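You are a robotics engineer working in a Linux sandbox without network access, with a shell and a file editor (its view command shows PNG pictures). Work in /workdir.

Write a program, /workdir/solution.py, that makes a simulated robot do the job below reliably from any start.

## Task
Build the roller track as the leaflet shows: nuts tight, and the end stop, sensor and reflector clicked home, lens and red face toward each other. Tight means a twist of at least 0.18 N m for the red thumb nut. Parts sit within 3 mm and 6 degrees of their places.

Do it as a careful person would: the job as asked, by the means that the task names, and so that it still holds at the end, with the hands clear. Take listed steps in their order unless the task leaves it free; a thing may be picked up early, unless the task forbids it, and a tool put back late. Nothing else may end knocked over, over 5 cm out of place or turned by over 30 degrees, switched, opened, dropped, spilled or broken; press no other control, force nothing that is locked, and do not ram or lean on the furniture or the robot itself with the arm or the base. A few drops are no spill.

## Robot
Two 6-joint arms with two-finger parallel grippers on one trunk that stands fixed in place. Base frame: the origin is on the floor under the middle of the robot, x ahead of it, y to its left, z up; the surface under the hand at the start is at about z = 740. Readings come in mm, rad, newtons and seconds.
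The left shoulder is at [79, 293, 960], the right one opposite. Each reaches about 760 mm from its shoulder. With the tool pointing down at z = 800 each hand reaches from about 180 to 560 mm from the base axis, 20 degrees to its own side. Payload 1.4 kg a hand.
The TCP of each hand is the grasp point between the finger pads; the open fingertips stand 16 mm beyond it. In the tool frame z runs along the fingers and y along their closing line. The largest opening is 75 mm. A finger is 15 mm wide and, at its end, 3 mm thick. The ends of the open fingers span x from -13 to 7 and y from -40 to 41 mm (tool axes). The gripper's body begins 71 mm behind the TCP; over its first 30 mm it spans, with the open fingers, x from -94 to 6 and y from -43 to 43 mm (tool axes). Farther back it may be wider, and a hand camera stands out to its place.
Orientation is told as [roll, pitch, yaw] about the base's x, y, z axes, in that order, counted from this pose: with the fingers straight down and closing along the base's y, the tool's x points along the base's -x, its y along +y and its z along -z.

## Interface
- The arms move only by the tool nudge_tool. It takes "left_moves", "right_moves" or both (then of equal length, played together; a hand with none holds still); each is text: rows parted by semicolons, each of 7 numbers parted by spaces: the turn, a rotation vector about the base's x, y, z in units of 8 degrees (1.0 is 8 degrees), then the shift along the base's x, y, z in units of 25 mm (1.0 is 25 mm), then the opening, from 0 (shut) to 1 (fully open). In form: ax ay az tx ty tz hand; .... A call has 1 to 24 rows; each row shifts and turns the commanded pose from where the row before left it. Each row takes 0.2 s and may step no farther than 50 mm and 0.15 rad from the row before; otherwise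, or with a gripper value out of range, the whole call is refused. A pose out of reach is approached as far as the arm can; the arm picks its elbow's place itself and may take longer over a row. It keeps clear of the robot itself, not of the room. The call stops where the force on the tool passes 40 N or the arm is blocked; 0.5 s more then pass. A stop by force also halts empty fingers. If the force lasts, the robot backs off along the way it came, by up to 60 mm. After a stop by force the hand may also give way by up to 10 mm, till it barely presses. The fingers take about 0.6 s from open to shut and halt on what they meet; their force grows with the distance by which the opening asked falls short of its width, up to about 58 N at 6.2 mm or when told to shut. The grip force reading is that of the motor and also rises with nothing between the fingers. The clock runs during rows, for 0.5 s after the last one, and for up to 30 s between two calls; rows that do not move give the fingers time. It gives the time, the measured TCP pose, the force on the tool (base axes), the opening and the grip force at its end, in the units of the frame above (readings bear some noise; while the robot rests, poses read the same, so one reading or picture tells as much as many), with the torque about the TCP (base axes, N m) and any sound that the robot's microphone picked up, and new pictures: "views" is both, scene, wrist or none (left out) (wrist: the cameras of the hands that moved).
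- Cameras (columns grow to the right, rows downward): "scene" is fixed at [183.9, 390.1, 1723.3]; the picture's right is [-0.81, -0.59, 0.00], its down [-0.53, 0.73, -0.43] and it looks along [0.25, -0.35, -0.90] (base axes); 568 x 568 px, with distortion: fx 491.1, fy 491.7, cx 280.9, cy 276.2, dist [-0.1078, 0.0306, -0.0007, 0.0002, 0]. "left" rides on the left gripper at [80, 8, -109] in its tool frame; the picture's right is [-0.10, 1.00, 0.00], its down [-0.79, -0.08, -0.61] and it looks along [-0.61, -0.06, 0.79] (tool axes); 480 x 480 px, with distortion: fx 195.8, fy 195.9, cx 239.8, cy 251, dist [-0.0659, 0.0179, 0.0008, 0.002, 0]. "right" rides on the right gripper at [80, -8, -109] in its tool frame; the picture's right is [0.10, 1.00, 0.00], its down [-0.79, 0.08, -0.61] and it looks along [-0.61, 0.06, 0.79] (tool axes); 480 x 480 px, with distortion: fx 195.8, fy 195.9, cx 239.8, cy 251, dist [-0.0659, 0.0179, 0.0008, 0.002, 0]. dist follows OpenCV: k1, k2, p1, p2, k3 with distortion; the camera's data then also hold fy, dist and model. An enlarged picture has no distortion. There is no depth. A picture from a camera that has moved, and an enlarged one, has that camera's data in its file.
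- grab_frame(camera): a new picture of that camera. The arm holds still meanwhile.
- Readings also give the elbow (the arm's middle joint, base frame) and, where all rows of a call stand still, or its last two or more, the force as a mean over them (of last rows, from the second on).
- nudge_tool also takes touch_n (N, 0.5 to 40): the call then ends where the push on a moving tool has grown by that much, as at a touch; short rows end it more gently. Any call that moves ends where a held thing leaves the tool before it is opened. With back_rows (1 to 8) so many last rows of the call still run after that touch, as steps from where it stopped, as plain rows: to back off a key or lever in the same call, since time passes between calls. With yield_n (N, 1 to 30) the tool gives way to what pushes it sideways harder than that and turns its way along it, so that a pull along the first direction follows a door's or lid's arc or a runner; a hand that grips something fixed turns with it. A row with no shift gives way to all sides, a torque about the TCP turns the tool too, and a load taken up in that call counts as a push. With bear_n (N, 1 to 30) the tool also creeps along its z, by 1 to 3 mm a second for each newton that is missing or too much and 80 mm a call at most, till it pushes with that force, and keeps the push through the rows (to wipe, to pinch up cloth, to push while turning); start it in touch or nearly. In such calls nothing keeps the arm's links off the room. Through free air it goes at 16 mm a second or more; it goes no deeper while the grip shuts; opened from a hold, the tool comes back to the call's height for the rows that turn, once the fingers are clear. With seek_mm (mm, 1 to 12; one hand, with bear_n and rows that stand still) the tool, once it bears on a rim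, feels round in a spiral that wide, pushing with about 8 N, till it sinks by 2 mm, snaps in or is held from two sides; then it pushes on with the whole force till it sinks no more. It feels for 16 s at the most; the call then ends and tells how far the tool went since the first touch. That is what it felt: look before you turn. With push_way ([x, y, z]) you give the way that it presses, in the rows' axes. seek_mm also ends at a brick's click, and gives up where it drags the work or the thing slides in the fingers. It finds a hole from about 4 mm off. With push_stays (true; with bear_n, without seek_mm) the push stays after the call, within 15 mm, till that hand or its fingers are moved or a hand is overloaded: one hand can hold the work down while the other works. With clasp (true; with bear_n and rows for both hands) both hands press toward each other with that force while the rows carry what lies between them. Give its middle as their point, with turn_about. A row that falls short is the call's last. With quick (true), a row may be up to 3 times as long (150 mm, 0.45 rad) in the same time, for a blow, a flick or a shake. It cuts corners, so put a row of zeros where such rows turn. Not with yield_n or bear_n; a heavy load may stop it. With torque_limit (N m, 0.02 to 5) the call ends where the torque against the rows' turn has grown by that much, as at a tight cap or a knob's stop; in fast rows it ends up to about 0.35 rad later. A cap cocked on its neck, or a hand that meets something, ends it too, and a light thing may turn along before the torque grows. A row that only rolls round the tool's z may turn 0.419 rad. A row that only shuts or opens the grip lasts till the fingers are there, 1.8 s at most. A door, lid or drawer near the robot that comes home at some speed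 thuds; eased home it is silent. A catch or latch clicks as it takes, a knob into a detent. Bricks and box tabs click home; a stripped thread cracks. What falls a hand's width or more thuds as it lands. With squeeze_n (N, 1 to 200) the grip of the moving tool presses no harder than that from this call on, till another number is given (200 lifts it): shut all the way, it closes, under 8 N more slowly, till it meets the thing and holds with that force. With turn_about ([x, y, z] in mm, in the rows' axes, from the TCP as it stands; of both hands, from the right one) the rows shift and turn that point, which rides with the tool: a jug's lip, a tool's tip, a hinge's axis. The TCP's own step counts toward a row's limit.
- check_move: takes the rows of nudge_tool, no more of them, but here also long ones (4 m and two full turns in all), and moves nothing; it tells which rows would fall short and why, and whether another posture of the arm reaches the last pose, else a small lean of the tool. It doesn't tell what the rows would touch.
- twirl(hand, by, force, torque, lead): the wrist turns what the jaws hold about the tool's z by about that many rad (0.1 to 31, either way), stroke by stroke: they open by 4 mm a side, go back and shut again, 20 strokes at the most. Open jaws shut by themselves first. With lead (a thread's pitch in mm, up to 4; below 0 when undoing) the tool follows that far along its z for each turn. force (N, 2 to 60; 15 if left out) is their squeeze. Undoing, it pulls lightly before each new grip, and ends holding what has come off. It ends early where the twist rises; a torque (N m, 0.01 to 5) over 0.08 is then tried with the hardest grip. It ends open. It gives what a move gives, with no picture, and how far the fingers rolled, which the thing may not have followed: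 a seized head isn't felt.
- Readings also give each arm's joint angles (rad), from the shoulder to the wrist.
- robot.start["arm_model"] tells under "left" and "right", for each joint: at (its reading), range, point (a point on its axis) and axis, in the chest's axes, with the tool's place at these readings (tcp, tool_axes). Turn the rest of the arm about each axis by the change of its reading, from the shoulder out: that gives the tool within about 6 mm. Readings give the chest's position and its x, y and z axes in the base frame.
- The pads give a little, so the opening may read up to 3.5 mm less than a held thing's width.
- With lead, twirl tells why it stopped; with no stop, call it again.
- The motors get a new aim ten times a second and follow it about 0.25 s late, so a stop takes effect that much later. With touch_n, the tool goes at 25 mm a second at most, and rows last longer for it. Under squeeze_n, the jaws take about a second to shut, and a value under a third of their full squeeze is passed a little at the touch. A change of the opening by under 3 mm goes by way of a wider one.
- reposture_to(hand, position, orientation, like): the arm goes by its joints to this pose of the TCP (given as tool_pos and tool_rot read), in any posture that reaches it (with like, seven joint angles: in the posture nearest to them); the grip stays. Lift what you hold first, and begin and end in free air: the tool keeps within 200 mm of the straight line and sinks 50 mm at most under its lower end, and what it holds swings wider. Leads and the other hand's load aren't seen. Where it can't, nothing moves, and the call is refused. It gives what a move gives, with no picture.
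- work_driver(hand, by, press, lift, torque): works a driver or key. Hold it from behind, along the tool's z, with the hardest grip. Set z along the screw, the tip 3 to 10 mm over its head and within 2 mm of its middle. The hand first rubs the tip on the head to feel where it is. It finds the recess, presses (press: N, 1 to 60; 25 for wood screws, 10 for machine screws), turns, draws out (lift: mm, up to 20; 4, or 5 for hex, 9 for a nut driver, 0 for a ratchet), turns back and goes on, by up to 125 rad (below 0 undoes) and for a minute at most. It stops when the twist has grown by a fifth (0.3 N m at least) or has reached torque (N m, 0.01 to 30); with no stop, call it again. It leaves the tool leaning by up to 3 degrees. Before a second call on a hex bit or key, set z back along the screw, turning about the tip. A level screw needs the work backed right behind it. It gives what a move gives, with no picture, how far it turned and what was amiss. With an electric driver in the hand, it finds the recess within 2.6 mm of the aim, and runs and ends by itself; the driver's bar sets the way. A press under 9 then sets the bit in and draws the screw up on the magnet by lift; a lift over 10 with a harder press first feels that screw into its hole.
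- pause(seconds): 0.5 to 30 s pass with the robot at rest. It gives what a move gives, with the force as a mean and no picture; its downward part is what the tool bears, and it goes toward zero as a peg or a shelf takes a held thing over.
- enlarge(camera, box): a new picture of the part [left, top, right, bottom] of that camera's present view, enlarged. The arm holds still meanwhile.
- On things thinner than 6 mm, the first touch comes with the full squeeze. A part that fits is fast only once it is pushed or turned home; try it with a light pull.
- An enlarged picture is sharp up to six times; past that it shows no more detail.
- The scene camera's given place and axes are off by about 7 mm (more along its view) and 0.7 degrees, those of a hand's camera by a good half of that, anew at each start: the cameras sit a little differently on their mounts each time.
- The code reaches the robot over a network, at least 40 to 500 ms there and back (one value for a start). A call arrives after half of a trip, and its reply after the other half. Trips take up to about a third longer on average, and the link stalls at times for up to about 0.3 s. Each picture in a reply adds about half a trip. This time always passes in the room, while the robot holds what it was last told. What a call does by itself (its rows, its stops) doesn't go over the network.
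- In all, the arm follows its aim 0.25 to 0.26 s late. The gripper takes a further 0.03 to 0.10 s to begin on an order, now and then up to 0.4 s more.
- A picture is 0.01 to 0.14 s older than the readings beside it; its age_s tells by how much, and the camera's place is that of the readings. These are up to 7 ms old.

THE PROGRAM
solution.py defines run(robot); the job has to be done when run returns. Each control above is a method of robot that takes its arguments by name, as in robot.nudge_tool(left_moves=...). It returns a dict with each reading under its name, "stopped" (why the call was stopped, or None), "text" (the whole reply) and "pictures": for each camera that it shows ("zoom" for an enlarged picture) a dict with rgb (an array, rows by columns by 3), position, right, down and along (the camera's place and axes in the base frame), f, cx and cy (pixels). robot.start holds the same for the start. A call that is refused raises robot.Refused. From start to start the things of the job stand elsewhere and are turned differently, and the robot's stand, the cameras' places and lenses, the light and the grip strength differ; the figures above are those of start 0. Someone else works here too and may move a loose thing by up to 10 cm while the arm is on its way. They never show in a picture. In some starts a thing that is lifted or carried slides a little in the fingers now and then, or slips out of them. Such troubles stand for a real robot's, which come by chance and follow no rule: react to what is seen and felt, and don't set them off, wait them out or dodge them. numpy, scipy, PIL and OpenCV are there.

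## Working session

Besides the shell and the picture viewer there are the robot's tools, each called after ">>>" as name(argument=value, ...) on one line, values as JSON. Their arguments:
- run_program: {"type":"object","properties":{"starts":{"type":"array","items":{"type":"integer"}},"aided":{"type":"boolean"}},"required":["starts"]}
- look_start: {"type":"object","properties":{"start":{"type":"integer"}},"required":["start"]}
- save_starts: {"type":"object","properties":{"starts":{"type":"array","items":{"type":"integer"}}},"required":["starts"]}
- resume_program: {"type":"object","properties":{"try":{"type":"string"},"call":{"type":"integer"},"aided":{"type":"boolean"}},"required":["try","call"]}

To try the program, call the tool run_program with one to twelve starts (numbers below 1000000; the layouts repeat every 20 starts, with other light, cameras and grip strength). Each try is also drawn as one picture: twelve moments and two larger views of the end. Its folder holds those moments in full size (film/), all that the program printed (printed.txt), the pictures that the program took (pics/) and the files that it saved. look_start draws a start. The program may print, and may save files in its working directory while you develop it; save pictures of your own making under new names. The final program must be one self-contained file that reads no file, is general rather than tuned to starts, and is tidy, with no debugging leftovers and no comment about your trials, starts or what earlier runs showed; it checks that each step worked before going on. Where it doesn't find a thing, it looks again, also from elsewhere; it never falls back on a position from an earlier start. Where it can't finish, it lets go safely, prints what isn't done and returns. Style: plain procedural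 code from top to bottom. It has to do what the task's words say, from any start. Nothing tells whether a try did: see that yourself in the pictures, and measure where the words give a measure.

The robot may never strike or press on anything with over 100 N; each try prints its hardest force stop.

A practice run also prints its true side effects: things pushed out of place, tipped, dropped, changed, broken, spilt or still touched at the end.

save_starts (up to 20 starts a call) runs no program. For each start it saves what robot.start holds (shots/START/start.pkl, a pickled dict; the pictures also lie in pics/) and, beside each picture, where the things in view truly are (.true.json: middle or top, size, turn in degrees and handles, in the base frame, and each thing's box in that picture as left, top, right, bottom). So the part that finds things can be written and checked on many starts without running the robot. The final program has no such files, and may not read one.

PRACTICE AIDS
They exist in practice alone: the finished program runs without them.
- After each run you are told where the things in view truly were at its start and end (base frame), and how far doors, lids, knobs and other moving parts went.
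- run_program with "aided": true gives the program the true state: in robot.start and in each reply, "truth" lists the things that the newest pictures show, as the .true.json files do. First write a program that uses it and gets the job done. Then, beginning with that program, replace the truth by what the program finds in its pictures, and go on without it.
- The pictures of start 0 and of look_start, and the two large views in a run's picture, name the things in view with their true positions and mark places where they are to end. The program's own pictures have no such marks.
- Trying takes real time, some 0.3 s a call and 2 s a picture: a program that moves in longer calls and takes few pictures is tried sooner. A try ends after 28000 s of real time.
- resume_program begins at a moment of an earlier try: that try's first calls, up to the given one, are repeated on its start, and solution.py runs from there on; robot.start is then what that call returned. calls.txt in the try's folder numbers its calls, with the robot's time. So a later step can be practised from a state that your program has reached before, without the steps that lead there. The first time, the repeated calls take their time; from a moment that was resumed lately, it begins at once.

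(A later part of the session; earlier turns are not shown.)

```bash
cd /workdir; cat src/k_steps.py src/l_run.py
```

```text
# ---------------------------------------------------------------- the leaflet's steps

HOLES, PINS, FOOT = [(x, 0, 0) for x in both(STUD_X)], [(x, 0, 0) for x in both(STUD_Y)], [(0, 0, 0)]
RAIL_TOP = PLATE_TOP + RAIL_HEIGHT
STRIP_TOP = RAIL_TOP + STRIP_HEIGHT
POST_DEPTH = SOCKET_TOP - PLATE_TOP

# For each kind: the points of it that have to meet their places, the height at which they go in, and how well to aim.
ENTRIES = {'rail': (HOLES, STUD_TOP - PLATE_TOP, 1.2), 'strip': (HOLES, STUD_TOP - RAIL_TOP, 1.2),
           'steel': (PINS, 15.5, 1.3), 'orange': (PINS, 15.5, 1.3), 'nut': (FOOT, STUD_TOP - STRIP_TOP, 1.0),
           'stop': ([(x, 0, 0) for x in both(25)], POST_DEPTH, 1.0), 'sensor': (FOOT, POST_DEPTH, 1.0), 'reflector': (FOOT, POST_DEPTH, 1.0)}

NUT_GRIPS = [make_grip((0, 0, 9.5), 0, pitch, back, 25.4)['held'] for pitch, back in ((15, 10), (22, 10.5), (28, 11))]
NUT_SQUEEZE, NUT_OPENING = 52, 42
FREE_RUN, LONGEST_RUN = 5.3 * 360, 10 * 360
TIGHT = 0.36    # N m as read: the asked twist and the most that the joints' friction adds


def height_of(name, place):
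    """How high the highest of a thing's meeting points is above its place."""
    return misses(name, place, ENTRIES[kind_of(name)][0])[:, 2].max()


def rub(hand, tool, radius):
    """Rubs the held thing lightly on a rim, in a spiral round the tool pose, so that it sinks in where it fits."""
    spiral = [rot_z(180 * r)[:3, 0] * r for r in np.arange(1, radius, 1 / 6)]
    follow({hand: [joints_for(hand, shift(*step) @ tool) for step in spiral]}, 2.5, pushes={hand: np.zeros(6)})


def enter(hand, place):
    """Lowers the held thing until it has gone into its place."""
    name = arms[hand]['holds']
    points, entry, tolerance = ENTRIES[kind_of(name)]
    for _ in range(4):
        line_up(hand, place, points, entry + 4, tolerance)
        for radius in (0, 4, 6):
            if radius:
                rub(hand, tool_for(hand, where('plate') @ place, entry - 4), radius)
                note('rubbed', name, misses(name, place, points), radius)
            slide(hand, tool_for(hand, where('plate') @ place, entry - 6), 3, force=-2 * UP)
            inspect(hand)
            note('pressed', name, misses(name, place, points), radius)
            if height_of(name, place) < entry - 3.5:
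                break
        if height_of(name, place) < entry - 3.5 and np.abs(misses(name, place, points)[:, :2]).max() < 4:
            return
        slide(hand, shift(0, 0, entry + 6 - misses(name, place, points)[:, 2].min()) @ where(hand), 6)
    raise Trouble(f'the {name} does not go in')


def push_home(hand, place):
    """Lowers the held thing step by step; where it catches, it is rubbed loose rather than forced."""
    name, caught = arms[hand]['holds'], 0
    while caught < 5:
        before = height_of(name, place)
        slide(hand, tool_for(hand, where('plate') @ place, max(0, before - 15)), 5, force=-(3 + caught) * UP)
        inspect(hand)
        height = height_of(name, place)
        note('home', name, caught, misses(name, place, ENTRIES[kind_of(name)][0]))
        if height < 3 + caught:
            return
        if height > before - 5:
            caught += 1
            rub(hand, tool_for(hand, where('plate') @ place, height - 4), 3 + caught)
    raise Trouble(f'the {name} does not go home')


def click_home(hand, place):
    """Presses the held thing in until it clicks."""
    name = arms[hand]['holds']
    for force in (6, 10, 15, 20):
        slide(hand, tool_for(hand, where('plate') @ place), 4, force=-force * UP, point=where(name)[:3, 3])
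        inspect(hand)
        note('home', name, force, misses(name, place, ENTRIES[kind_of(name)][0]), arms[hand]['force'], session['clicked'])
        if session['clicked']:
            return
    raise Trouble(f'the {name} does not click')


def turning_range(hand, name, grip, caution):
    """The longest run of headings, clockwise, through which a hand can turn a nut."""
    inward = toward_shoulder(hand, where(name))
    headings = np.degrees(np.arctan2(-inward[1], -inward[0])) + np.arange(125, -126, -2.5)
    easy = strain(hand, shift(*where(name)[:3, 3]) @ np.array([rot_z(heading) for heading in headings]) @ grip, caution) < 2.9
    runs = np.split(headings, np.nonzero(np.diff(easy))[0] + 1)[int(not easy[0])::2]
    return max(runs, key=len, default=headings[:0])


def turning_plan(name):
    """The hand, grip and headings for turning a nut.  The hand leans more only if that makes the strokes much longer."""
    hands = sorted(HANDS, key=lambda hand: reach_of(hand, where(name)[:3, 3]))
    for caution in (1.6, 1.3, 1, 0.5):
        plans = [(hand, k, turning_range(hand, name, grip, caution)) for hand in hands for k, grip in enumerate(NUT_GRIPS)]
        hand, k, headings = max(plans, key=lambda plan: len(plan[2]) * 0.85 ** plan[1])
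        if len(headings) > 20:
            return hand, NUT_GRIPS[k], headings
    raise Trouble(f'the {name} is out of reach')


def tighten(name, place):
    """Turns a nut down stroke by stroke until the twist stays high; the grip slips before the thread could strip."""
    def seat(heading):
        return shift(*(where('plate') @ place)[:3, 3] + max(0, height_of(name, place)) * UP) @ rot_z(heading) @ grip

    def turn(start, end, pushes=None):
        headings = np.linspace(start, end, int(abs(end - start) / 8) + 2)[1:]
        follow({hand: [joints_for(hand, seat(heading)) for heading in headings]}, pushes=pushes, rate=0.36)

    hand, grip, headings = turning_plan(name)
    first, last, firm = headings[0], headings[-1], 0
    note('tighten', name, hand, first, last, np.degrees(np.arccos(-grip[2, 2])).round())
    travel(hand, raised(hand, seat(first), 22), NUT_OPENING)
    while firm < 2:
        doubt(name, (0, 0, 0.5, 0, 0, 0))
        if look(hand, *landmarks(), name) is False or session['turned'][name] > LONGEST_RUN:
            raise Trouble(f'the {name} does not run down the stud')
        if np.linalg.norm(gap(seat(first), where(hand))[:3]) > 8:
            slide(hand, seat(first), 8)
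        settle(hand, seat(first), [(0, 0, 10)], 2.2, upright=1, tries=2)
        set_fingers({hand: 0}, squeeze_n=NUT_SQUEEZE)
        if abs(arms[hand]['width'] - 24.5) > 2.5:
            raise Trouble(f'the fingers missed the {name}')
        heading = first
        while heading > last + 5 and firm < 2 and np.linalg.norm(gap(seat(heading), where(hand))[:2]) < 5:
            step = min(heading - last, 12 if firm else max(28, FREE_RUN - session['turned'][name]))
            turn(heading, heading - step, {hand: push_for(hand, -UP * (session['turned'][name] < 360))})
            heading -= step
            session['turned'][name] += step
            twist = arms[hand]['twist']
            firm = firm + 1 if twist > TIGHT else 0
            note('turned', name, session['turned'][name], arms[hand]['twist'], height_of(name, place), arms[hand]['width'], gap(where(hand), seat(heading)))
        if firm:
            relax([hand])
        set_fingers({hand: NUT_OPENING})
        if firm < 2:
            turn(heading, first)
    slide(hand, raised(hand, where(hand), 40), 10)
    doubt(name, (0, 0, 1, 0, 0, 0))
    look(hand, *landmarks(), name)
    note('TIGHT', name, misses(name, place, FOOT))
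    if height_of(name, place) > 2.5:
        raise Trouble(f'the {name} sticks before it is down')
    print(f'The {name} is tight at {twist:.2f} N m.')


def confirm(hand, name, place):
    """Looks with both hands, if need be from higher up, whether a thing has stayed in its place."""
    for height in (0, 30):
        if height:
            slide(hand, raised(hand, where(hand), height))
        put(name, 'plate', place, (1, 1.5, 0.7, 0.005, 0.005, 0.005))
        seen = look_across(hand, name) or look(hand, *landmarks(), name)
        note('FITTED', name, seen, misses(name, place, ENTRIES[kind_of(name)][0]))
        if seen and np.abs(misses(name, place, ENTRIES[kind_of(name)][0])).max() < 3.5:
            return
    if seen is False:
        find_again(name)
    if seen is not None and np.abs(misses(name, place, ENTRIES[kind_of(name)][0])).max() > 3.5:
        raise Trouble(f'the {name} has not stayed in its place')


def next_part(kind, place):
    """The loose part of a kind that is in a hand or on the plate, or else nearest at hand and to its place."""
    def effort(name):
        point = where(name)[:3, 3]
        hindrance = -2000 if frames[name]['parent'] in HANDS else -1000 if on_plate(name) else 1000 * has_fallen(name)
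        return hindrance + reach_to(point) + 0.5 * np.linalg.norm(point - (where('plate') @ place)[:3, 3])

    return min((name for name in things(kind) if name not in session['fitted']), key=effort)


def fit_part(kind, places):
    """Fetches a part and fits it in one of its places, which are all as good as each other; returns the part and the place."""
    name = next_part(kind, places[0])
    points, entry, _ = ENTRIES[kind]
    endings = holds(name, [where('plate') @ place for place in places], final_grips(name), 'held', entry + 10, 30)
    if not endings:
        raise Trouble(f'the place of the {name} is out of reach')
    hand = fetch(name, endings)
    place = min(places, key=lambda place: strain(hand, tool_for(hand, where('plate') @ place)))
    travel(hand, raised(hand, tool_for(hand, where('plate') @ place, entry), 22))
    doubt('plate', (0.2, 0.2, 0, 0, 0, 0.001))
    check_place(hand, 'plate')
    look_at_held(hand, *landmarks()[1:])
    post_lookout(hand, shift(0, 0, entry) @ where('plate') @ place, points)
    checkpoint(name + ' held')
    session['clicked'] = False
    enter(hand, place)
    if kind != 'nut':
        (click_home if kind in POSTS else push_home)(hand, place)
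    let_go(hand, 'plate')
    confirm(hand, name, shift(0, 0, 6 * (kind == 'nut')) @ place)
    return name, place


def leaflet():
    """The parts in the leaflet's order: each one's kind and its places in the plate's frame."""
    def places(x, y, z, turns):
        return [shift(x, y, z) @ rot_z(turn) for turn in turns]

    steps = [('rail', places(0, y, PLATE_TOP, (0, 180))) for y in (STUD_Y, -STUD_Y)]
    steps += [('steel', places(NOTCHES[k], 0, ROLLER_HEIGHT, both(90))) for k in (5, 3, 2, 1, 0)]
    steps += [('orange', places(NOTCHES[k], 0, ROLLER_HEIGHT, both(90))) for k in (6, 4)]
    steps += [('strip', places(0, y, RAIL_TOP, (0, 180))) for y in (STUD_Y, -STUD_Y)]
    steps += [('nut', places(x, y, STRIP_TOP, range(0, 360, 15))) for x, y in STUDS]
    return steps + [('stop', places(SLOT_X, 0, PLATE_TOP, both(90))), ('sensor', places(SOCKET_X, -SOCKET_Y, PLATE_TOP, [90])),
                    ('reflector', places(SOCKET_X, SOCKET_Y, PLATE_TOP, [-90]))]


def open_steps():
    """The leaflet's steps whose places are still empty."""
    filled = [place[:3, 3].tolist() for place in session['fitted'].values()]
    return [(kind, places) for kind, places in leaflet() if places[0][:3, 3].tolist() not in filled]


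def review():
    """Looks from several sides whether the posts are still in their places; one that is not has to be fitted again."""
    for name in [name for name in POSTS if name in session['fitted']]:
        seen = [measure(view, name) for view in overview(apply(where(name), (0, 0, 30)))]
        note('REVIEW', name, seen)
        if seen.count(False) > seen.count(True):
            del session['fitted'][name]
            find_again(name)


def recover():
    """After a trouble: brings the hands into free air and finds what is lost."""
    for hand in HANDS:
        name = arms[hand]['holds']
        if has_slipped_out(hand):
            carry(hand, None)
            session['lost'][name] = where(name)
            put(name, *arms[hand]['origin'], LYING if arms[hand]['origin'][0] == 'table' else TUMBLED)
    for hand in HANDS:
        if where(hand)[2, 3] < TABLE + TRAVEL_HEIGHT:
            relax([hand])
            if not arms[hand]['holds'] and arms[hand]['opening'] < arms[hand]['width'] - 3:
                set_fingers({hand: arms[hand]['width'] + 12})
            slide(hand, raised(hand, where(hand), 30), 8)
    for name in list(session['lost']):
        find_again(name)
    for hand in HANDS:
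        if arms[hand]['holds']:
            doubt(arms[hand]['holds'], 2 * SLIDING)


def persist(step, *arguments):
    """Does a step, and does it again after a trouble; after several, with a fresh grip on its part."""
    for attempt in range(8):
        try:
            if attempt:
                recover()
            if attempt % 3 == 0 or step is not fit_part:
                empty_hands()
            return step(*arguments)
        except (Trouble, ValueError) as trouble:    # the latter from a fit that has nothing to go on
            note('TROUBLE', trouble, traceback.format_exc() * isinstance(trouble, ValueError))
            print(f'A step has to be repeated, as {trouble}.')
            reason = trouble
    raise Trouble(reason)


def do_step(kind, places):
    if kind == 'strip' and any(kind_of(name) == 'strip' for name in session['fitted']):
        persist(gather_nuts)
    name, place = persist(fit_part, kind, places)
    if kind == 'nut':
        session['turned'][name] = 0
        checkpoint(name + ' on')
        persist(tighten, name, place)
    session['fitted'][name] = place
    put(name, 'plate', place, SEATED)
    checkpoint(name + ' fitted')


def clear_hands():
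    """Sets down whatever the hands still hold, and takes them out of the way."""
    session['lost'].clear()
    recover()
    empty_hands()
    for hand in HANDS:
        stand_aside(hand)


def run(robot):
    begin(robot)
    try:
        persist(find_everything)
        checkpoint('surveyed')
        persist(bring_plate)
        checkpoint('plate')
        for _ in range(3):
            for kind, places in open_steps():
                do_step(kind, places)
            persist(review)
            if not open_steps():
                break
    except Trouble as trouble:
        print(f'Given up, as {trouble}.')
    if open_steps():
        print('Not done:', ', '.join(kind for kind, _ in open_steps()))
    try:
        persist(clear_hands)
    except Trouble as trouble:
        print(f'The hands are not clear, as {trouble}.')
```

```bash
cd /workdir; cat src/f_motion.py
```

```text
# ---------------------------------------------------------------- moving

STICTION = np.array([5, 14, 10, 7, 8, 8]) * 1e-3
STIFFNESS = np.array([80, 80, 80, 10, 10, 10]) * 1e3
SCATTER = np.array([25, 40, 40, 30, 25, 30]) * 1e-4
JOINT_STEP = np.array([0.09, 0.08, 0.09, 0.12, 0.12, 0.4])
TRAVEL_HEIGHT = 125.0


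class Trouble(Exception):
    """A step did not work out."""


def tool_pose(position, heading=0.0, pitch=0.0, roll=0.0):
    """Fingers down, then leaning forward by pitch, with forward turned to heading."""
    return shift(*position) @ rot_z(heading) @ rot_y(-pitch) @ rot_z(roll) @ TOOL_DOWN


def strain(hand, T, caution=1.0):
    """How awkward a tool pose (or each of a stack) is for an arm: about 0 to 3, infinite where out of reach.

    An arm with a sagging wrist tends to swing when it is nearly straight; such a pose is the last resort."""
    q = joints_for(hand, T) - arms[hand]['offsets']
    base, elbow, yaw = q[..., 0], q[..., 2], q[..., 4]
    calm = 0.45 + 0.25 * caution * ramp(arms[hand]['offsets'][3], 0.03, 0.075)
    spare = np.minimum(q - JOINT_LOW, JOINT_HIGH - q)[..., [1, 3, 4, 5]].min(-1)
    off_trunk = T[..., 0, 3] - 190 * T[..., 0, 2] - 235 + 0.6 * np.maximum(T[..., 2, 3] - 790, 0)
    cost = 2 * ramp(elbow, 1.1, calm) ** 2 + 60 * np.maximum(calm - elbow, 0) + ramp(elbow, 2.2, 2.8) + ramp(spare, 0.3, 0.06)
    cost = cost + 0.3 * np.abs(yaw - np.pi / 2) + ramp(base, 0.7, 1.25) + ramp(off_trunk, 35, 0)
    return np.where((elbow < 0.45) | (elbow > 2.8) | (spare < 0.06) | (np.abs(base) > 1.25) | (off_trunk < 0), np.inf, cost)


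def toward_shoulder(hand, T):
    return unit(np.array([60, 300 * SIDE[hand], T[2, 3]]) - T[:3, 3])


def raised(hand, T, height):
    """The tool pose T lifted, and drawn in, leant or rolled back as far as the arm's reach demands."""
    back, unroll = toward_shoulder(hand, T), SIDE[hand] * np.sign(joints_for(hand, T)[5])
    for step in range(30):
        for lean, roll in ((0, 0), (step, 0), (step, step)):
            pose = nudged(T, np.r_[height * UP + 5 * step * back, 0.01 * lean * np.cross(UP, back)]) @ rot_z(roll * unroll)
            if strain(hand, pose) < 2.6 + 0.05 * step:
                return pose
    return shift(*height * (UP + back)) @ T


def line(hand, start, goal):
    """Joint angles along a straight line of the tool."""
    d = gap(goal, start)
    count = int(np.linalg.norm(d[:3]) / 8 + np.linalg.norm(d[3:]) / 0.05) + 1
    return [joints_for(hand, nudged(start, d * k / count)) for k in range(1, count + 1)]


def paced(hand, path, speed, rate):
    """The path from the present joints on, cut into rows that the arm can follow; speed and rate are in mm and rad a row."""
    corners = np.array([true_joints(hand), *path])
    fine = np.vstack([np.linspace(a, b, int(np.abs(b - a).max() / 0.03) + 1, endpoint=False)
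                      for a, b in zip(corners, corners[1:])] + [corners[-1]])
    poses = [forward(hand, q) for q in fine]
    steps = np.array([gap(b, a) for a, b in zip(poses, poses[1:])])
    slow = np.where(fine[1:, 2] < 0.9, 0.6, 1)
    cost = np.max([np.linalg.norm(steps[:, :3], axis=1) / speed, np.linalg.norm(steps[:, 3:], axis=1) / rate,
                   np.abs(np.diff(fine, axis=0) / JOINT_STEP).max(1) / slow], axis=0)
    clock = np.r_[0, np.cumsum(cost + 1e-9)]
    count = int(clock[-1]) + 1 + (clock[-1] > 0.5) + (clock[-1] > 3)
    shares = np.minimum(np.minimum(np.arange(1, count + 1) * 0.5, np.arange(count, 0, -1) * 0.4), 1)
    times = np.cumsum(shares) / shares.sum() * clock[-1]
    return np.stack([np.interp(times, clock, fine[:, j]) for j in range(6)], 1)


def weight_lead(hand, q):
    return arms[hand]['weight'] * jacobian(hand, q)[1][2] / STIFFNESS


def aims_for(hand, rows, push):
    """The commands that take the true joints through these rows, against stiction and backlash, and build up a push."""
    arm, aims = arms[hand], []
    moved_to, aim = true_joints(hand), arm['aim'] - arm['push']
    for k, q in enumerate(rows, 1):
        moving = np.abs(q - moved_to) > 0.0006
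        arm['way'] = np.where(moving, np.sign(q - moved_to), 0 if arm['loaded'] else arm['way'])
        fresh = q - arm['offsets'] - arm['wobble'] + arm['sag'] + weight_lead(hand, q)
        fresh += np.where(moving, arm['way'] * (arm['stick'] + arm['backlash']), arm['play'] * arm['backlash'])
        aim = np.where(moving | arm['loaded'], fresh, aim)
        moved_to, arm['loaded'] = np.where(moving, q, moved_to), False
        aims.append(aim + arm['push'] + (push - arm['push']) * k / len(rows))
    arm['push'] = push
    return aims


def rows_for(hand, aims, opening=None, quick=False):
    arm, rows = arms[hand], []
    opening = arm['opening'] if opening is None else opening
    for aim in aims:
        aim = np.clip(aim, JOINT_LOW + [0, 0, 0.12, 0, 0, 0], JOINT_HIGH)
        d = gap(forward(hand, aim), forward(hand, arm['aim']))
        parts = int(max(np.linalg.norm(d[:3]) / 49, np.linalg.norm(d[3:]) / (0.44 if quick else 0.148))) + 1
        rows += [np.r_[np.degrees(d[3:]) / 8 / parts, d[:3] / 25 / parts, opening / 75]] * parts
        arm['aim'] = aim
    return rows


def lose_aim(hand):
    """The robot has shifted its command by itself, to about where the tool is."""
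    arms[hand].update(aim=arms[hand]['read'], push=np.zeros(6), astray=True)


def restate_aim(hand):
    """Gives the command outright, which rows cannot do."""
    q = arms[hand]['aim']
    T = forward(hand, q) @ TOOL_DOWN
    try:
        reply = take_readings(session['robot'].reposture_to(hand=hand, position=T[:3, 3].tolist(), like=np.insert(q, 2, 0).tolist(),
                                                            orientation=Rotation.from_matrix(T[:3, :3]).as_euler('xyz').tolist()))
    except session['robot'].Refused:
        return
    arms[hand]['astray'] = False
    if reply['stopped']:
        lose_aim(hand)


def take_back(hand, rows):
    """These rows were not played after all."""
    T = forward(hand, arms[hand]['aim'])
    for row in rows[::-1]:
        T = nudged(T, -np.r_[25 * row[3:6], np.radians(8 * row[:3])])
    arms[hand].update(aim=joints_for(hand, T), astray=True, loaded=True)


def has_slipped_out(hand):
    return arms[hand]['holds'] and arms[hand]['width'] < arms[hand]['grip']['width'] - 5.5


def play(rows, **options):
    """Sends rows for one hand or both."""
    count = max(len(r) for r in rows.values())
    rows = {hand: r + [np.r_[np.zeros(6), r[-1][6]]] * (count - len(r)) for hand, r in rows.items()}
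    for first in range(0, count, 24):
        texts = {hand + '_moves': ';'.join(' '.join(f'{v:.5f}' for v in row) for row in r[first:first + 24])
                 for hand, r in rows.items()}
        try:
            reply = take_readings(session['robot'].nudge_tool(**texts, **options))
        except session['robot'].Refused as refusal:
            for hand in rows:
                take_back(hand, rows[hand][first:])
            raise Trouble(f'a move was refused: {refusal}') from None
        short = re.search(r'out of reach.*?row (\d+)', reply['text'])
        for hand in rows:
            arms[hand]['opening'] = 75 * rows[hand][0][6]
            if reply['stopped']:
                lose_aim(hand)
            elif short:
                take_back(hand, rows[hand][first + int(short[1]) - 1:])
        if short or reply['stopped']:
            raise Trouble('the arm did not get there: ' + (reply['stopped'] or short[0]))
        if any(has_slipped_out(hand) for hand in HANDS):
            raise Trouble('a part has slipped out')


def learn_lag(hand, before, goal):
    """Learns from an arrival in free air how far each joint stays behind its command."""
    arm = arms[hand]
    if arm['astray'] or np.linalg.norm(gap(where(hand), forward(hand, goal)).reshape(2, 3), axis=1) @ (1, 100) > 9:
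        arm.update(aim=arm['aim'] - arm['sag'], sag=np.zeros(6))
        restate_aim(hand)
        return
    short = np.clip(goal - true_joints(hand), -0.015, 0.015) * (np.abs(goal - before) > 0.0006)
    arm['sag'] = np.clip(arm['sag'] + (0.25 + 0.4 * ramp(np.abs(goal - before).sum(), 0.1, 1)) * short, -0.02, 0.02)
    arm['stick'] = np.clip(arm['stick'] + 0.15 * short * arm['way'], 0.3 * STICTION, 2.5 * STICTION)


def follow(paths, speed=36, opening=None, pushes=None, rate=0.11):
    """Takes hands along joint paths.  Where they touch something, pushes gives what each joint is to lead by."""
    rows, before, quick = {}, {}, rate > 0.14
    for hand, path in paths.items():
        before[hand] = true_joints(hand)
        aims = aims_for(hand, paced(hand, path, speed, rate), pushes[hand] if pushes else np.zeros(6))
        rows[hand] = rows_for(hand, aims + aims[-1:], opening, quick)
        arms[hand]['loaded'] = bool(pushes)
    play(rows, **({'quick': True} if quick else {}))
    for hand, path in paths.items():
        note('arrive', hand, before[hand], path[-1], pushes)
        if not pushes:
            learn_lag(hand, before[hand], path[-1])


def push_for(hand, force, point=None):
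    """What the joints have to lead by for the tool to push with this force at a point."""
    T, J = jacobian(hand, true_joints(hand))
    lever = np.zeros(3) if point is None else point - T[:3, 3]
    return J.T @ np.r_[force, np.cross(lever, force)] / STIFFNESS


def slide(hand, goal, speed=12, force=None, point=None):
    follow({hand: line(hand, where(hand), goal)}, speed, pushes=None if force is None else {hand: push_for(hand, force, point)})


def settle(hand, goal, points, tolerance, upright=0.4, tries=4):
    """Brings points that ride on the tool to where the tool pose goal has them.  Tells whether they are there.

    A joint that breaks loose overshoots a little, so as few joints are moved as will do."""
    weights = np.r_[1, 1, upright, 25, 25, 25]
    for attempt in range(tries + 1):
        q = true_joints(hand)
        T, J = jacobian(hand, q)
        misses = np.array([weights * gap(goal @ shift(*point), T @ shift(*point)) for point in points])
        close = np.linalg.norm(misses, axis=1).max() < tolerance
        if close or attempt == tries:
            return close
        slopes, best = np.vstack([weights[:, None] * carried(J, T, T @ shift(*point)) for point in points]), np.inf
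        for chosen in list(product((0, 1), repeat=6))[1:]:
            A = slopes * chosen
            step = np.linalg.solve(A.T @ A + 100 * np.eye(6), A.T @ misses.ravel())
            expected = np.sum((misses.ravel() - A @ step) ** 2) + np.sum((A * SCATTER) ** 2)
            if expected < best and np.abs(step) @ chosen > 0.0007:
                best, aim = expected, q + step
        follow({hand: [aim]}, 12)


def relax(hands):
    follow({hand: [true_joints(hand)] for hand in hands}, pushes={hand: np.zeros(6) for hand in hands})


def set_fingers(openings, **options):
    play({hand: rows_for(hand, [arms[hand]['aim']] * 2, opening) for hand, opening in openings.items()}, **options)


def out_of(T, length):
    """The tool pose T drawn upward in the plane of the pads."""
    return shift(*length * unit(UP - T[2, 1] * T[:3, 1])) @ T


def lacking_height(hand, T):
    """By how much the hand, or what it holds, is too low to travel at the tool pose T."""
    name, lowest = arms[hand]['holds'], where('table')[2, 3] + hand_height(T, 40) - 2
    if name:
        lowest = min(lowest, apply(T @ relative(name, hand), frames[name]['model']['points'])[:, 2].min())
    return max(0, TABLE + TRAVEL_HEIGHT - lowest)


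def route(hand, goal):
    """A path to a tool pose: straight if that is close by, else up, across and down."""
    now = where(hand)
    d = gap(goal, now)
    if np.linalg.norm(d[:2]) < 25 and np.abs(joints_for(hand, goal) - true_joints(hand))[4:].max() < 0.25:
        return line(hand, now, goal)
    start, end = (raised(hand, T, lacking_height(hand, T)) for T in (now, goal))
    across = np.linspace(joints_for(hand, start), joints_for(hand, end), 9)[1:]
    for q in across[:-1]:    # where the hand would hang lower than at the ends, the shoulder lifts it
        T = forward(hand, q)
        q[1] -= lacking_height(hand, T) / reach_of(hand, T[:3, 3])
    return line(hand, now, start) + list(across) + line(hand, end, goal)


def rest_pose(hand):
    return tool_pose((300, 450 * SIDE[hand], 960), 20 * SIDE[hand], 10)


def stand_aside(hand):
    if np.linalg.norm(gap(rest_pose(hand), where(hand))[:3]) > 40:
        follow({hand: route(hand, rest_pose(hand))})


def other(hand):
    return HANDS[hand == 'left']


def skeleton(hand, q):
    """Points along an arm and through its hand."""
    T, joints = chain(hand, q)[:2]
    corners = np.vstack([joints[2:5], apply(T, [(-44, 0, -90), (0, 0, 0), (80, 0, -109)])])
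    return np.vstack([np.linspace(a, b, 7) for a, b in zip(corners, corners[1:])])


def travel(hand, goal, opening=None):
    stand_aside(other(hand))
    follow({hand: route(hand, goal)}, opening=opening)


def reach_of(hand, point):
    return np.hypot(point[0] - 60, point[1] - 300 * SIDE[hand])


def reach_to(point):
    return min(reach_of(hand, point) for hand in HANDS)


def camera_poses(hand, target, dips, distances):
    """Places of a hand's camera, and its tool poses in free air, from which the target shows above the fingertips."""
    poses = np.array([tool_pose(target - distance * (rot_z(heading) @ rot_y(dip))[:3, 0], heading, 90 - dip, roll)
                      for heading in range(0, 360, 15) for dip in dips for distance in distances for roll in (0, 45, -45)])
    eyes, poses = poses[:, :3, 3], poses @ rot_y(12) @ shift(-80, 0, 109)
    usable = (poses[:, 2, 3] > TABLE + TRAVEL_HEIGHT + 18) & (eyes[:, 0] > 200) & (strain(hand, poses) < 1.5)
    return eyes[usable], poses[usable]


def viewpoints(target, count):
    """The nearer hand, and tool poses from which it looks down on the target from different sides."""
    hand = min(HANDS, key=lambda hand: reach_of(hand, target) + 200 * bool(arms[hand]['holds']))
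    eyes, poses = camera_poses(hand, target, (30, 38, 46, 55, 65, 78), (290, 350, 430, 520))
    ways, apart, chosen = unit(eyes - target), 0.7, []
    merits = ways[:, 2] - np.linalg.norm(eyes - target, axis=1) / 900 - 0.2 * strain(hand, poses)
    merits += np.random.default_rng(session['views']).uniform(0, 0.15, len(poses))    # a second look comes from elsewhere
    for _ in range(count if len(poses) else 0):
        chosen.append(np.argmax(merits + 1.5 * apart))
        apart = np.minimum(apart, np.linalg.norm(ways - ways[chosen[-1]], axis=1))
    return hand, poses[chosen]
```

```bash
cd /workdir; cat src/j_bring.py; cat dev/t97.py; cat dev/t44.py | head -60
```

```text
# ---------------------------------------------------------------- bringing things within reach

STUDS = [(x, y) for x in both(STUD_X) for y in (STUD_Y, -STUD_Y)]
STUD_REACH, PLATE_FARTHEST = 500.0, 445.0
EASY, HARD = 1.6, 3.8


def in_the_way(name, goal):
    """The things that a thing would meet on its way over the table to the pose goal."""
    before = room(frames[name]['model'], where(name), [name])
    return [thing for thing, distance in room(swept(name, goal), np.eye(4), [name]).items()
            if distance < min(14, before.get(thing, 1e3) - 1)]


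def draw_nearer(name, endings, keep_out):
    """One step toward drawing a far strip or rail in: a stroke, or clearing its way.  Tells whether there was any."""
    @lru_cache
    def far_enough(*way):
        return next((k for k in (20, 40, 60) if direct_plan(name, endings, shift(*(k - 8) * np.array(way)) @ where(name), EASY)), 80)

    for limit, clearing, (hand, tool, way) in product((HARD, np.inf), (False, True), drag_plans(name)):
        enough = 20 if kind_of(name) == 'strip' and has_fallen(name) else far_enough(*way)
        for length in [k for k in range(enough, 19, -20) if max(strain(hand, tool), strain(hand, shift(*k * way) @ tool)) < limit]:
            obstacles = in_the_way(name, shift(*length * way) @ where(name))
            obstacles += [thing for k in (0, length / 2, length + 5) for thing in hindering(shift(*k * way) @ tool, name)]
            if not obstacles and (clearing or length >= min(enough, 40)):
                drag(hand, name, tool, way, length)
                return True
            if clearing and movable(obstacles):
                move_on(obstacles[0], (), [swept(name, shift(*200 * way) @ where(name)), *keep_out])
                return True
    return False


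def move_on(name, endings, keep_out=()):
    """Brings a thing a step nearer to where one of the endings can take it up, and out of the spaces keep_out."""
    make_out(name)
    kind, fallen = kind_of(name), has_fallen(name)
    grips = GRIPS[kind] + ODD_GRIPS[kind] * fallen
    beginnings = holds(name, [where(name)], grips, 'taken', 20, 2 + 2 * fallen)
    far = not beginnings or beginnings[0][0] > (EASY + 0.5 if kind == 'strip' else 7)
    far = far or kind == 'strip' and fallen and not aloft(name, where(name))
    if far and kind in ('strip', 'rail') and len(keep_out) < 4 and draw_nearer(name, endings or any_grip(final_grips(name)), keep_out):
        return
    plan = beginnings and parking(name, beginnings, endings, keep_out)
    if plan:
        hand, grip, spot = plan
        take_up(hand, name, grip)
        set_down(hand, spot)
        return
    in_front = blocking(name, grips) if len(keep_out) < 4 else []
    if not in_front:
        frames[name]['model'], session['lost'][name] = None, where(name)
        raise Trouble(f'there is no way to fetch the {name}')
    move_on(in_front[0], (), [swept(name, shift(-150, 0, 0) @ where(name), 40), *keep_out])


def fetch(name, endings):
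    """Takes a thing up with one of the endings; returns the hand."""
    for _, hand, grip in endings:
        if arms[hand]['holds'] == name and np.allclose(grip['held'], arms[hand]['grip']['held']):
            return hand
    empty_hands()
    for _ in range(12):
        make_out(name)
        plan = direct_plan(name, endings, where(name), EASY)
        if not plan and kind_of(name) == 'strip' and not has_fallen(name) and draw_nearer(name, endings, ()):
            continue
        plan = plan or direct_plan(name, endings, where(name), HARD)
        if plan:
            take_up(plan[0], name, plan[1])
            return plan[0]
        move_on(name, endings)
    raise Trouble(f'the {name} does not come within reach')


def rake(name, stick, plans):
    """Draws a nut that no hand reaches a stroke nearer with a loose strip."""
    hand = fetch(stick, [plan[:3] for plan in plans if not plan[5]])
    for _, side, grip, pose, stroke, met in rake_plans(name, stick):
        if side == hand and not met and np.allclose(grip['held'], arms[hand]['grip']['held']):
            drag(hand, name, tool_for(hand, pose), unit(stroke), np.linalg.norm(stroke))
            return


def gather_nuts():
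    """Brings all nuts within reach, while a strip is still loose."""
    stick = next(strip for strip in things('strip') if strip not in session['fitted'])
    for _ in range(14):
        options = [(nut, plans) for nut in things('nut') if too_far(nut) for plans in [rake_plans(nut, stick)] if plans]
        if not options:
            break
        nut, plans = min(options, key=lambda option: option[1][0][0])
        _, _, grip, pose, stroke, met = plans[0]
        if met:
            empty_hands()
            points = np.vstack([apply(pose, MODELS['strip']['points']), apply(pose @ grip['held'], gripper_model(16)['points'])])
            move_on(met[0], (), [space_over(np.vstack([points, points + stroke])), swept(nut, shift(-150, 0, 0) @ where(nut), 100)])
        else:
            rake(nut, stick, plans)
    empty_hands()


def plate_goal():
    """The first place on the plate's way toward the robot where the hands reach all of it."""
    for pull in range(0, 260, 5):
        goal = shift(-pull, 0, 0) @ where('plate')
        if goal[0, 3] < PLATE_FARTHEST and max(reach_to(apply(goal, (*stud, 0))) for stud in STUDS) < STUD_REACH:
            break
    return goal


def stud_grip(hand, poses):
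    """The tool's pose in the plate's frame that best holds a near stud with the plate at these poses."""
    options = [make_grip((-SIDE[hand] * STUD_X, -STUD_Y, 48), 90, pitch, 6, 6) for pitch in range(0, 50, 5)]
    return options[np.minimum(hold_costs(hand, poses, options, 'taken'), 9).sum(0).argmin()]['taken']


def draw_plate(goal):
    """Draws the plate over the table by its two near studs."""
    start = where('plate')
    way = unit((goal - start)[:3, 3] * (1, 1, 0))
    grips = {hand: stud_grip(hand, [start]) for hand in HANDS}
    for height in (70, 35, 0):
        follow({hand: route(hand, shift(0, 0, height) @ where('plate') @ grips[hand]) for hand in HANDS}, 36 if height > 50 else 12, 26)
        if not all([look(hand, 'plate') for hand in HANDS]):
            find_again('plate')
            raise Trouble('the plate had moved')
    set_fingers({hand: 0 for hand in HANDS}, squeeze_n=200)
    forces = {hand: 8.0 for hand in HANDS}
    for _ in range(12):
        now = where('plate')
        left = gap(goal, now) * (1, 1, 0, 0, 0, 1)
        note('plate', left, forces)
        if left[:3] @ way < 8:
            break
        aim = nudged(now, left * min(1, 40 / np.linalg.norm(left[:2])))
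        held = {hand: relative(hand, 'plate') for hand in HANDS}
        goals = {hand: aim @ stud_grip(hand, [now, aim, shift(*70 * way) @ aim]) for hand in HANDS}
        follow({hand: line(hand, where(hand), goals[hand]) for hand in HANDS}, 6,
               pushes={hand: push_for(hand, forces[hand] * way) for hand in HANDS})
        forces = {hand: np.clip(forces[hand] + 0.12 * (goals[hand] - where(hand))[:3, 3] @ way, 3, 22) for hand in HANDS}
        moved = np.mean([apply(where(hand), (0, 0, 6)) - apply(now @ held[hand], (0, 0, 6)) for hand in HANDS], axis=0)
        lay('plate', shift(*moved[:2]) @ frames['plate']['pose'])
        for hand in HANDS:
            look(hand, 'plate')
    relax(HANDS)
    set_fingers({hand: 26 for hand in HANDS})
    relax(HANDS)
    follow({hand: line(hand, where(hand), raised(hand, where(hand), 70)) for hand in HANDS}, 12)
    lay('plate', frames['plate']['pose'])
    doubt('plate', (0, 0, 0.4, 0, 0.004, 0))
    for hand in HANDS:
        look(hand, 'plate')


def bring_plate():
    goal = plate_goal()
    for _ in range(12):
        obstacles = [name for name in in_the_way('plate', goal) if name in LOOSE]
        if not obstacles:
            break
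        move_on(obstacles[0], (), [swept('plate', goal)])
    if np.linalg.norm(gap(goal, where('plate'))[:2]) > 12:
        draw_plate(goal)
    if np.linalg.norm(gap(plate_goal(), where('plate'))[:2]) > 15:
        raise Trouble('the plate is still too far away')


# dry run of the plan with given wrist offsets:  t97.py OFFSET N...
import sys
OFF=sys.argv[1]; NS=list(map(int,sys.argv[2:])); __name__='x'
exec(open('/workdir/dev/t44.py').read()); exec(open('/workdir/dev/top.py').read())
for n in NS:
    load(n); t=time.time(); MSG.clear(); out=[]
    if OFF!='-':
        for h in HANDS: arms[h]['offsets']=arms[h]['offsets'].copy(); arms[h]['offsets'][3]=float(OFF)
    try: bring_plate()
    except Trouble as e: MSG.append('!!!'+str(e)); setpose('plate',plate_goal()); cv2.imwrite(f'tmp/top_{n}_plate.png',top())
    out.append('plate %s %s %d'%(where('plate')[:2,3].round(),' '.join(m for m in MSG if '!' in m or 'drag' in m),len(MSG))); total=len(MSG)
    for i,(kind,places) in enumerate(leaflet()):
        MSG.clear()
        if kind=='strip' and any(kind_of(x)=='strip' for x in session['fitted']):
            try: gather_nuts()
            except Trouble as e:
                MSG.append('!!!'+str(e))
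                for k in list(session['lost']): frames[k]['model']=MODELS[kind_of(k)]; del session['lost'][k]
                cv2.imwrite(f'tmp/top_{n}_gather.png',top())
            for a in arms.values(): a['holds']=None
            if MSG: out.append('GATHER '+' '.join(MSG)+str([round(reach_to(where(x)[:3,3])) for x in things('nut')])); total+=len(MSG); MSG.clear()
        name=next_part(kind,places[0])
        if kind=='steel' and 1<i-2<4: frames[name].update(parent='plate',pose=places[0]); session['fitted'][name]=places[0]; continue
        before=top(); dry_fit(name,places)
        if kind=='nut': h,g,hs=turning_plan(name); MSG.append(('!' if len(hs)<50 or g is not NUT_GRIPS[0] else '')+'range%d:%s%.0f'%(2.5*len(hs),h[0],np.degrees(np.arccos(-g[2,2])))+' elbow %.2f'%(joints_for(h,shift(*where(name)[:3,3])@np.array([rot_z(x) for x in hs])@g)-arms[h]['offsets'])[:,2].min())
        m=' '.join(MSG); total+=len(MSG)
        if '!!!' in m: cv2.imwrite(f'tmp/top_{n}_{i}.png',before)
        if len(MSG)>7 or '!' in m or re.search(r'-> \S*/(2.[3-9]|3\.)',m) or os.environ.get('ALL'): out.append(m)
    print('L',n,OFF,'moves',total,'%.0f s'%(time.time()-t),'\n      '.join(out),flush=True)
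# offline dry run of the whole plan on the surveyed layouts
exec(open('/workdir/dev/rp.py').read())
def load(n):
    f,a,s=pickle.load(open(f'/workdir/tmp/state{n}.pkl','rb')); frames.clear(); frames.update(f); arms.update(a); session.update(s)
    session.update(fitted={},faced=set(),clicked=False,lost={})
    for arm in arms.values(): arm['weight']=0
    for k in things(): frames[k]['model']=MODELS[kind_of(k)]
def setpose(name,T): frames[name].update(parent='table',pose=inverse(where('table'))@T)
MSG=[]
def desc(hand,grip,T,how='held'):
    G=T@grip[how]; return f"{hand[0]}{grip['pitch']}{'t' if grip['width']==25.8 else ''}/{strain(hand,G):.1f}"
def make_out(name): pass
def teleport(hand,T):
    a=arms[hand]; a['read']=joints_for(hand,T)-a['offsets']; a['play']=np.zeros(6); a['wobble']=np.zeros(6)
def take_up(hand,name,grip):
    MSG.append(f"{name}:"+desc(hand,grip,where(name),'taken')+('' if np.allclose(grip['taken'],grip['held']) else 'LEAN%.0f'%np.degrees(np.linalg.norm(gap(grip['taken'],grip['held'])[3:]))))
    teleport(hand,raised(hand,where(name)@grip['taken'],25)); frames[name].update(parent=hand,pose=inverse(grip['held'])); arms[hand].update(holds=name,grip=grip)
def set_down(hand,pose):
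    name=arms[hand]['holds']; arms[hand]['holds']=None
    MSG.append('park(%.0f,%.0f,%.0f%s)%s;'%(*pose[:2,3],pose[2,3]-where('table')[2,3],'' if pose[2,2]>.99 else ' tilt%.0f'%np.degrees(np.arccos(pose[2,2])),desc(hand,arms[hand]['grip'],pose)))
    if 0.7<pose[2,2]<0.999: pose=shift(*pose[:2,3],where('table')[2,3]+9*(kind_of(name) in ROLLERS))@rot_z(yaw_of(pose))
    elif 0.05<abs(pose[2,2])<0.999:
        tilt=rot_x(90*np.sign(pose[2,1])); pose=shift(*pose[:2,3],where('table')[2,3]-lowest_of(name,tilt))@rot_z(yaw_of(pose))@tilt
    setpose(name,pose)
def drag(hand,name,tool,way,length):
    stick=arms[hand]['holds']
    MSG.append('%s:%s%d@%.0f/%.1f;'%(name,'rake' if stick else 'drag',length,np.degrees(np.arccos(-tool[2,2])),strain(hand,tool))); setpose(name,shift(*(length-6*bool(stick))*way)@where(name))
    teleport(hand,raised(hand,shift(*length*way)@tool,40))
def draw_plate(goal): setpose('plate',goal)
def dry_fit(name,places):
    kind=kind_of(name)
    try:
        endings = holds(name, [where('plate') @ place for place in places], final_grips(name), 'held', ENTRIES[kind][1] + 10, 30)
        hand=fetch(name,endings); grip=arms[hand]['grip']; arms[hand]['holds']=None
        place=min(places,key=lambda p:strain(hand,where('plate')@p@grip['held'])); MSG.append('-> '+desc(hand,grip,where('plate')@place))
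        if not holdable(name,where('plate')@place,grip,'held'): MSG.append('!!!COLLIDES')
    except Trouble as e:
        MSG.append('!!!'+str(e)); place=places[0]
        for a in arms.values(): a['holds']=None
    frames[name].update(parent='plate',pose=place); session['fitted'][name]=place
    return place
if __name__=='__main__':
  for n in map(int,sys.argv[1:]):
    load(n); t=time.time(); MSG.clear()
    try: bring_plate()
    except Trouble as e: MSG.append('!!!'+str(e)); setpose('plate',plate_goal())
    print('L',n,'plate',where('plate')[:2,3].round(),*[m for m in MSG if '!' in m or 'drag' in m],len(MSG)); worst=0
    for kind,places in leaflet():
        MSG.clear()
        if kind=='strip' and not any(kind_of(x)=='strip' for x in session['fitted']):
            try: gather_nuts()
            except Trouble as e: MSG.append('!!!'+str(e))
            if MSG: print('    GATHER',' '.join(MSG), [round(reach_to(where(x)[:3,3])) for x in things('nut')]); MSG.clear()
        name=next_part(kind,places[0]); dry_fit(name,places)
        if kind=='nut' and max(len(turning_range(h,name)) for h in HANDS)<80: MSG.append('!range%d'%(2.5*max(len(turning_range(h,name)) for h in HANDS)))
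        m=' '.join(MSG)
        if len(MSG)>5 or '!' in m or re.search(r'/(2.[3-9]|3\.)',m) or len(sys.argv)==2: print('    ',m)
    print('     %.0f s'%(time.time()-t),flush=True)
```

```bash
cd /workdir; cat src/i_handle.py
```

```text
# ---------------------------------------------------------------- taking up and setting down

WEIGHTS = {'rail': 1.6, 'steel': 2.0, 'orange': 0.5, 'strip': 0.6, 'nut': 0.1, 'sensor': 0.2, 'reflector': 0.2, 'stop': 0.3}


def look(hand, *names):
    """Measures things with a hand's camera.  Tells whether the last one is as expected (None if out of sight)."""
    view = snap(hand)
    return [measure(view, name) for name in names][-1]


def landmarks():
    return ['plate'] + [name for name in session['fitted'] if kind_of(name) in ('rail', 'strip')]


def check_place(hand, name):
    """Makes sure that a thing is where it was.  One that is in a stand need only look roughly right, and steel not even that."""
    stand, view, here = frames[name]['parent'], snap(hand), where(hand)
    stands = stand != 'table' and measure(view, stand)
    seen = measure(view, name, slacks=() if stands else (4, 10))
    if seen or stands and (seen is None or kind_of(name) == 'steel' or try_fit(view, name)['share'] > 0.35):
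        return
    if find_again(name if stands or stand == 'table' else stand):
        raise Trouble(f'the {name} had moved')
    travel(hand, here)


def make_out(name):
    """Finds which way the sensor's lens or the reflector's red face looks, if that is not known yet."""
    if name not in ('sensor', 'reflector') or name in session['faced'] or has_fallen(name):
        return
    hand, poses = viewpoints(apply(where(name), (0, 0, 66)), 3)
    turns, scores, loosely = np.arange(0, 360, 30), np.zeros(12), (2, 2, 1, 0.01, 0.01, 0.15)
    for pose in poses:
        travel(hand, pose)
        check_place(hand, name)
        view, start, parent = zoom(hand, name), frames[name]['pose'], frames[name]['parent']
        for k, turn in enumerate(turns):
            put(name, parent, start @ rot_z(turn), loosely)
            fit = try_fit(view, name)
            scores[k] += likeness(view, frames[name]['model'], fit['pose'], YELLOW if name == 'sensor' else RED) + 0.2 * fit['share']
        note('facing', name, scores)
        put(name, parent, start @ rot_z(turns[scores.argmax()]), loosely)
        measure(view, name)
        scores = np.roll(scores, -scores.argmax())
        if scores[0] > 0.12 + max(0.5, *scores[3:10]):
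            break
    session['faced'].add(name)


def fingertips(T):
    return apply(T, [(x, 0, 16) for x in (-5.3, 5.7)])


def carry(hand, name):
    """From now on the hand holds this thing, or none."""
    arms[hand].update(holds=name, weight=WEIGHTS[kind_of(name)] if name else 0.0, loaded=True)


def take_up(hand, name, grip):
    """Takes a thing up and measures how it sits in the fingers."""
    def goal(height):
        return out_of(where(name) @ grip['taken'], height)

    over = apply(where(name), frames[name]['model']['points'])[:, 2].max() + 5 - fingertips(goal(0))[:, 2].min()
    leeway = (grip['opening'] - grip['width']) / 2
    note('take', hand, name, {k: v for k, v in grip.items() if k not in ('taken', 'held')}, where(name)[:3, 3], strain(hand, goal(0)))
    travel(hand, raised(hand, goal(over), 35), grip['opening'])
    check_place(hand, name)
    slide(hand, goal(over))
    check_place(hand, name)
    settle(hand, goal(over), [(0, 0, 12)], max(0.9, leeway / 3))
    slide(hand, goal(0), 8)
    settle(hand, goal(0), [(0, 0, 12)], 1.5, upright=1, tries=3)
    note('miss', name, gap(inverse(goal(0)) @ where(hand), np.eye(4)))
    set_fingers({hand: 0}, squeeze_n=200)
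    note('width', name, arms[hand]['width'])
    if abs(arms[hand]['width'] - grip['width'] + 0.7) > (2.4 if grip['final'] else 4.2):
        set_fingers({hand: grip['opening']})
        slide(hand, raised(hand, goal(over), 20))
        frames[name]['model'] = None
        find_again(name)
        raise Trouble(f'the fingers missed the {name}')
    in_stand = frames[name]['parent'] != 'table'
    arms[hand].update(grip=grip, origin=(frames[name]['parent'], frames[name]['pose']))
    tie(name, hand)
    frames[name]['pose'] = inverse(grip['held']) @ grip['taken'] @ frames[name]['pose']
    confine(name, inverse(grip['held']), (1, 0, 1, 0, 1, 0))
    doubt(name, (0.4, 0.3, 0.4, 0.012, 0.015, 0.008))
    carry(hand, name)
    if in_stand:
        slide(hand, shift(0, 0, 14) @ where(hand), 5)
    slide(hand, raised(hand, where(hand), 25), 8)
    look_at_held(hand)


def look_at_held(hand, *others):
    """Measures other things and then the held thing, which may have slid.

    A wide search would be misled by the reflections on steel, and by a post, whose tilt hardly shows from here."""
    name, view = arms[hand]['holds'], snap(hand)
    for thing in others:
        measure(view, thing)
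    doubt(name, 0.15 * SLIDING)
    measure(view, name, slacks=() if kind_of(name) in ('steel', *POSTS) else (4, 10))
    note('held', name, relative(name, hand))


def post_lookout(hand, pose, points):
    """Brings the other hand to where it can watch points of the held thing as that comes to this pose.

    Where glare keeps it from making out the place, it goes to another side."""
    name, lookout, tool, targets, dazzled = arms[hand]['holds'], other(hand), tool_for(hand, pose), apply(pose, points), []
    model = frames[name]['model']
    taken = np.vstack([skeleton(hand, joints_for(hand, T)) for T in (tool, where(hand), raised(hand, tool, 60))]
                      + [apply(pose, model['points'][::40])])
    for goal in lookouts(hand, tool, arm_bodies(hand, joints_for(hand, tool)) + [(model, shift(0, 0, 4) @ pose)], targets):
        side = unit(apply(goal, (80, 0, -109)) - targets.mean(0))
        way = np.linspace(true_joints(lookout), joints_for(lookout, goal), 5)[1:]
        if any(side @ bad > 0.92 for bad in dazzled) or min(distance_matrix(skeleton(lookout, q), taken).min() for q in way) < 145:
            continue
        note('lookout', lookout, goal[:3, 3], side)
        follow({lookout: route(lookout, goal)})
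        look(lookout, *landmarks())
        view = zoom(lookout, name, pose)
        seen = [view and measure(view, thing) for thing in landmarks()]
        if seen[0] is not False or seen.count(True) > 1 or len(dazzled) == 2:
            return
        dazzled.append(side)
        note('DAZZLED', seen)


def look_across(hand, name):
    """Measures a thing on the plate, enlarged, with the other hand's camera."""
    view = zoom(other(hand), name)
    return view and [measure(view, thing) for thing in landmarks() + [name]][-1]


def inspect(hand):
    """Measures the held thing against the plate with both hands' cameras."""
    look_at_held(hand, *landmarks())
    look_across(hand, arms[hand]['holds'])


def tool_for(hand, pose, height=0):
    """The tool's pose that has the held thing so high over this pose."""
    return shift(0, 0, height) @ pose @ inverse(relative(arms[hand]['holds'], hand))


def let_go(hand, parent):
    name = arms[hand]['holds']
    carry(hand, None)
    relax([hand])
    tie(name, parent)
    set_fingers({hand: arms[hand]['grip']['loose']})
    doubt(name, (1, 1, 1, 0.01, 0.01, 0.01))
    clear = out_of(where(hand), 20)
    follow({hand: line(hand, where(hand), clear) + line(hand, clear, raised(hand, clear, 25))}, 10)


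def check_lying(hand, name):
    """Measures a thing that the hand has just left; one that was not upright may now lie any way."""
    if has_fallen(name):
        frames[name]['model'] = None
    if has_fallen(name) or not look(hand, name):
        find_again(name)


def set_down(hand, pose):
    name = arms[hand]['holds']
    note('park', name, pose[:3, 3], yaw_of(pose), pose[2, :3])
    place = inverse(where('plate')) @ pose
    travel(hand, raised(hand, tool_for(hand, pose), 30))
    look_at_held(hand, *landmarks())
    if aloft(name, pose):
        line_up(hand, place, [(0, 0, 0)], 5, 1.8)
        pose = where('plate') @ place
    else:
        slide(hand, tool_for(hand, pose, 5))
    for depth in (0, 6, 12):
        slide(hand, tool_for(hand, pose, -depth), 4, force=-2 * UP)
        note('landed', name, gap(where(name), pose))
        if where(name)[2, 3] > pose[2, 3] - depth - 4:
            break
    let_go(hand, 'table')
    lay(name, inverse(where('table')) @ pose)
    check_lying(hand, name)


def park(hand):
    """Sets down what a hand holds, wherever there is room."""
    plan = parking(arms[hand]['holds'], [(0, hand, arms[hand]['grip'])])
    if not plan:
        raise Trouble(f"there is no room for the {arms[hand]['holds']}")
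    set_down(hand, plan[2])


def empty_hands():
    for hand in HANDS:
        if arms[hand]['holds']:
            park(hand)


def misses(name, place, points):
    """How far points of a thing are from where they belong, in the plate's axes."""
    return apply(relative(name, 'plate'), points) - apply(place, points)


def line_up(hand, place, points, height, tolerance):
    """Holds the thing so high over its place on the plate that the points are over theirs."""
    name = arms[hand]['holds']
    for _ in range(4):
        goal = tool_for(hand, where('plate') @ place, height)
        if np.linalg.norm(gap(goal, where(hand))[:3]) > 6:
            slide(hand, goal)
        settle(hand, goal, apply(relative(name, hand), points), tolerance, tries=3)
        inspect(hand)
        miss = misses(name, place, points) - height * UP
        note('line', name, height, miss)
        if np.linalg.norm(miss * (1, 1, 0.3), axis=1).max() < 1.3 * tolerance:
            return


def drag(hand, name, tool, way, length):
    """Draws a thing a stroke nearer, with the shut fingertips or a held strip behind it, or the fingertips on top of it."""
    touch, stick = inverse(where(name)) @ tool, arms[hand]['holds']
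    on_top = fingertips(tool)[:, 2].min() > apply(where(name), frames[name]['model']['points'])[:, 2].max()
    note('drag', hand, name, where(name)[:3, 3], way, length, np.degrees(np.arccos(-tool[2, 2])), strain(hand, tool))

    def goal(height):
        return shift(0, 0, height) @ where(name) @ touch

    travel(hand, raised(hand, goal(0), 45), 0)
    check_place(hand, name)
    slide(hand, goal(16))
    check_place(hand, name)
    settle(hand, goal(16), [(0, 0, 16)] + ([apply(inverse(tool), where(name)[:3, 3])] if stick else []), 1.8)
    force = -UP * (0.2 if stick else 5 if on_top else 0.5 + 2 * (tool[2, 2] > -0.75))
    slide(hand, goal(0), 5, force)
    note('touch', name, gap(where(hand), goal(0)), arms[hand]['force'])
    slide(hand, shift(*length * way) @ goal(0), 7, force - 0.4 * force[2] * way)
    moved = (where(hand) - goal(0))[:3, 3] @ way - 5
    relax([hand])
    slide(hand, raised(hand, where(hand), 40))
    lay(name, shift(*moved * way) @ frames[name]['pose'])
    doubt(name, (5, 5, 0, 0, 0, 0.05))
    check_lying(hand, name)
    note('dragged', name, moved, where(name)[:3, 3], yaw_of(where(name)))
```

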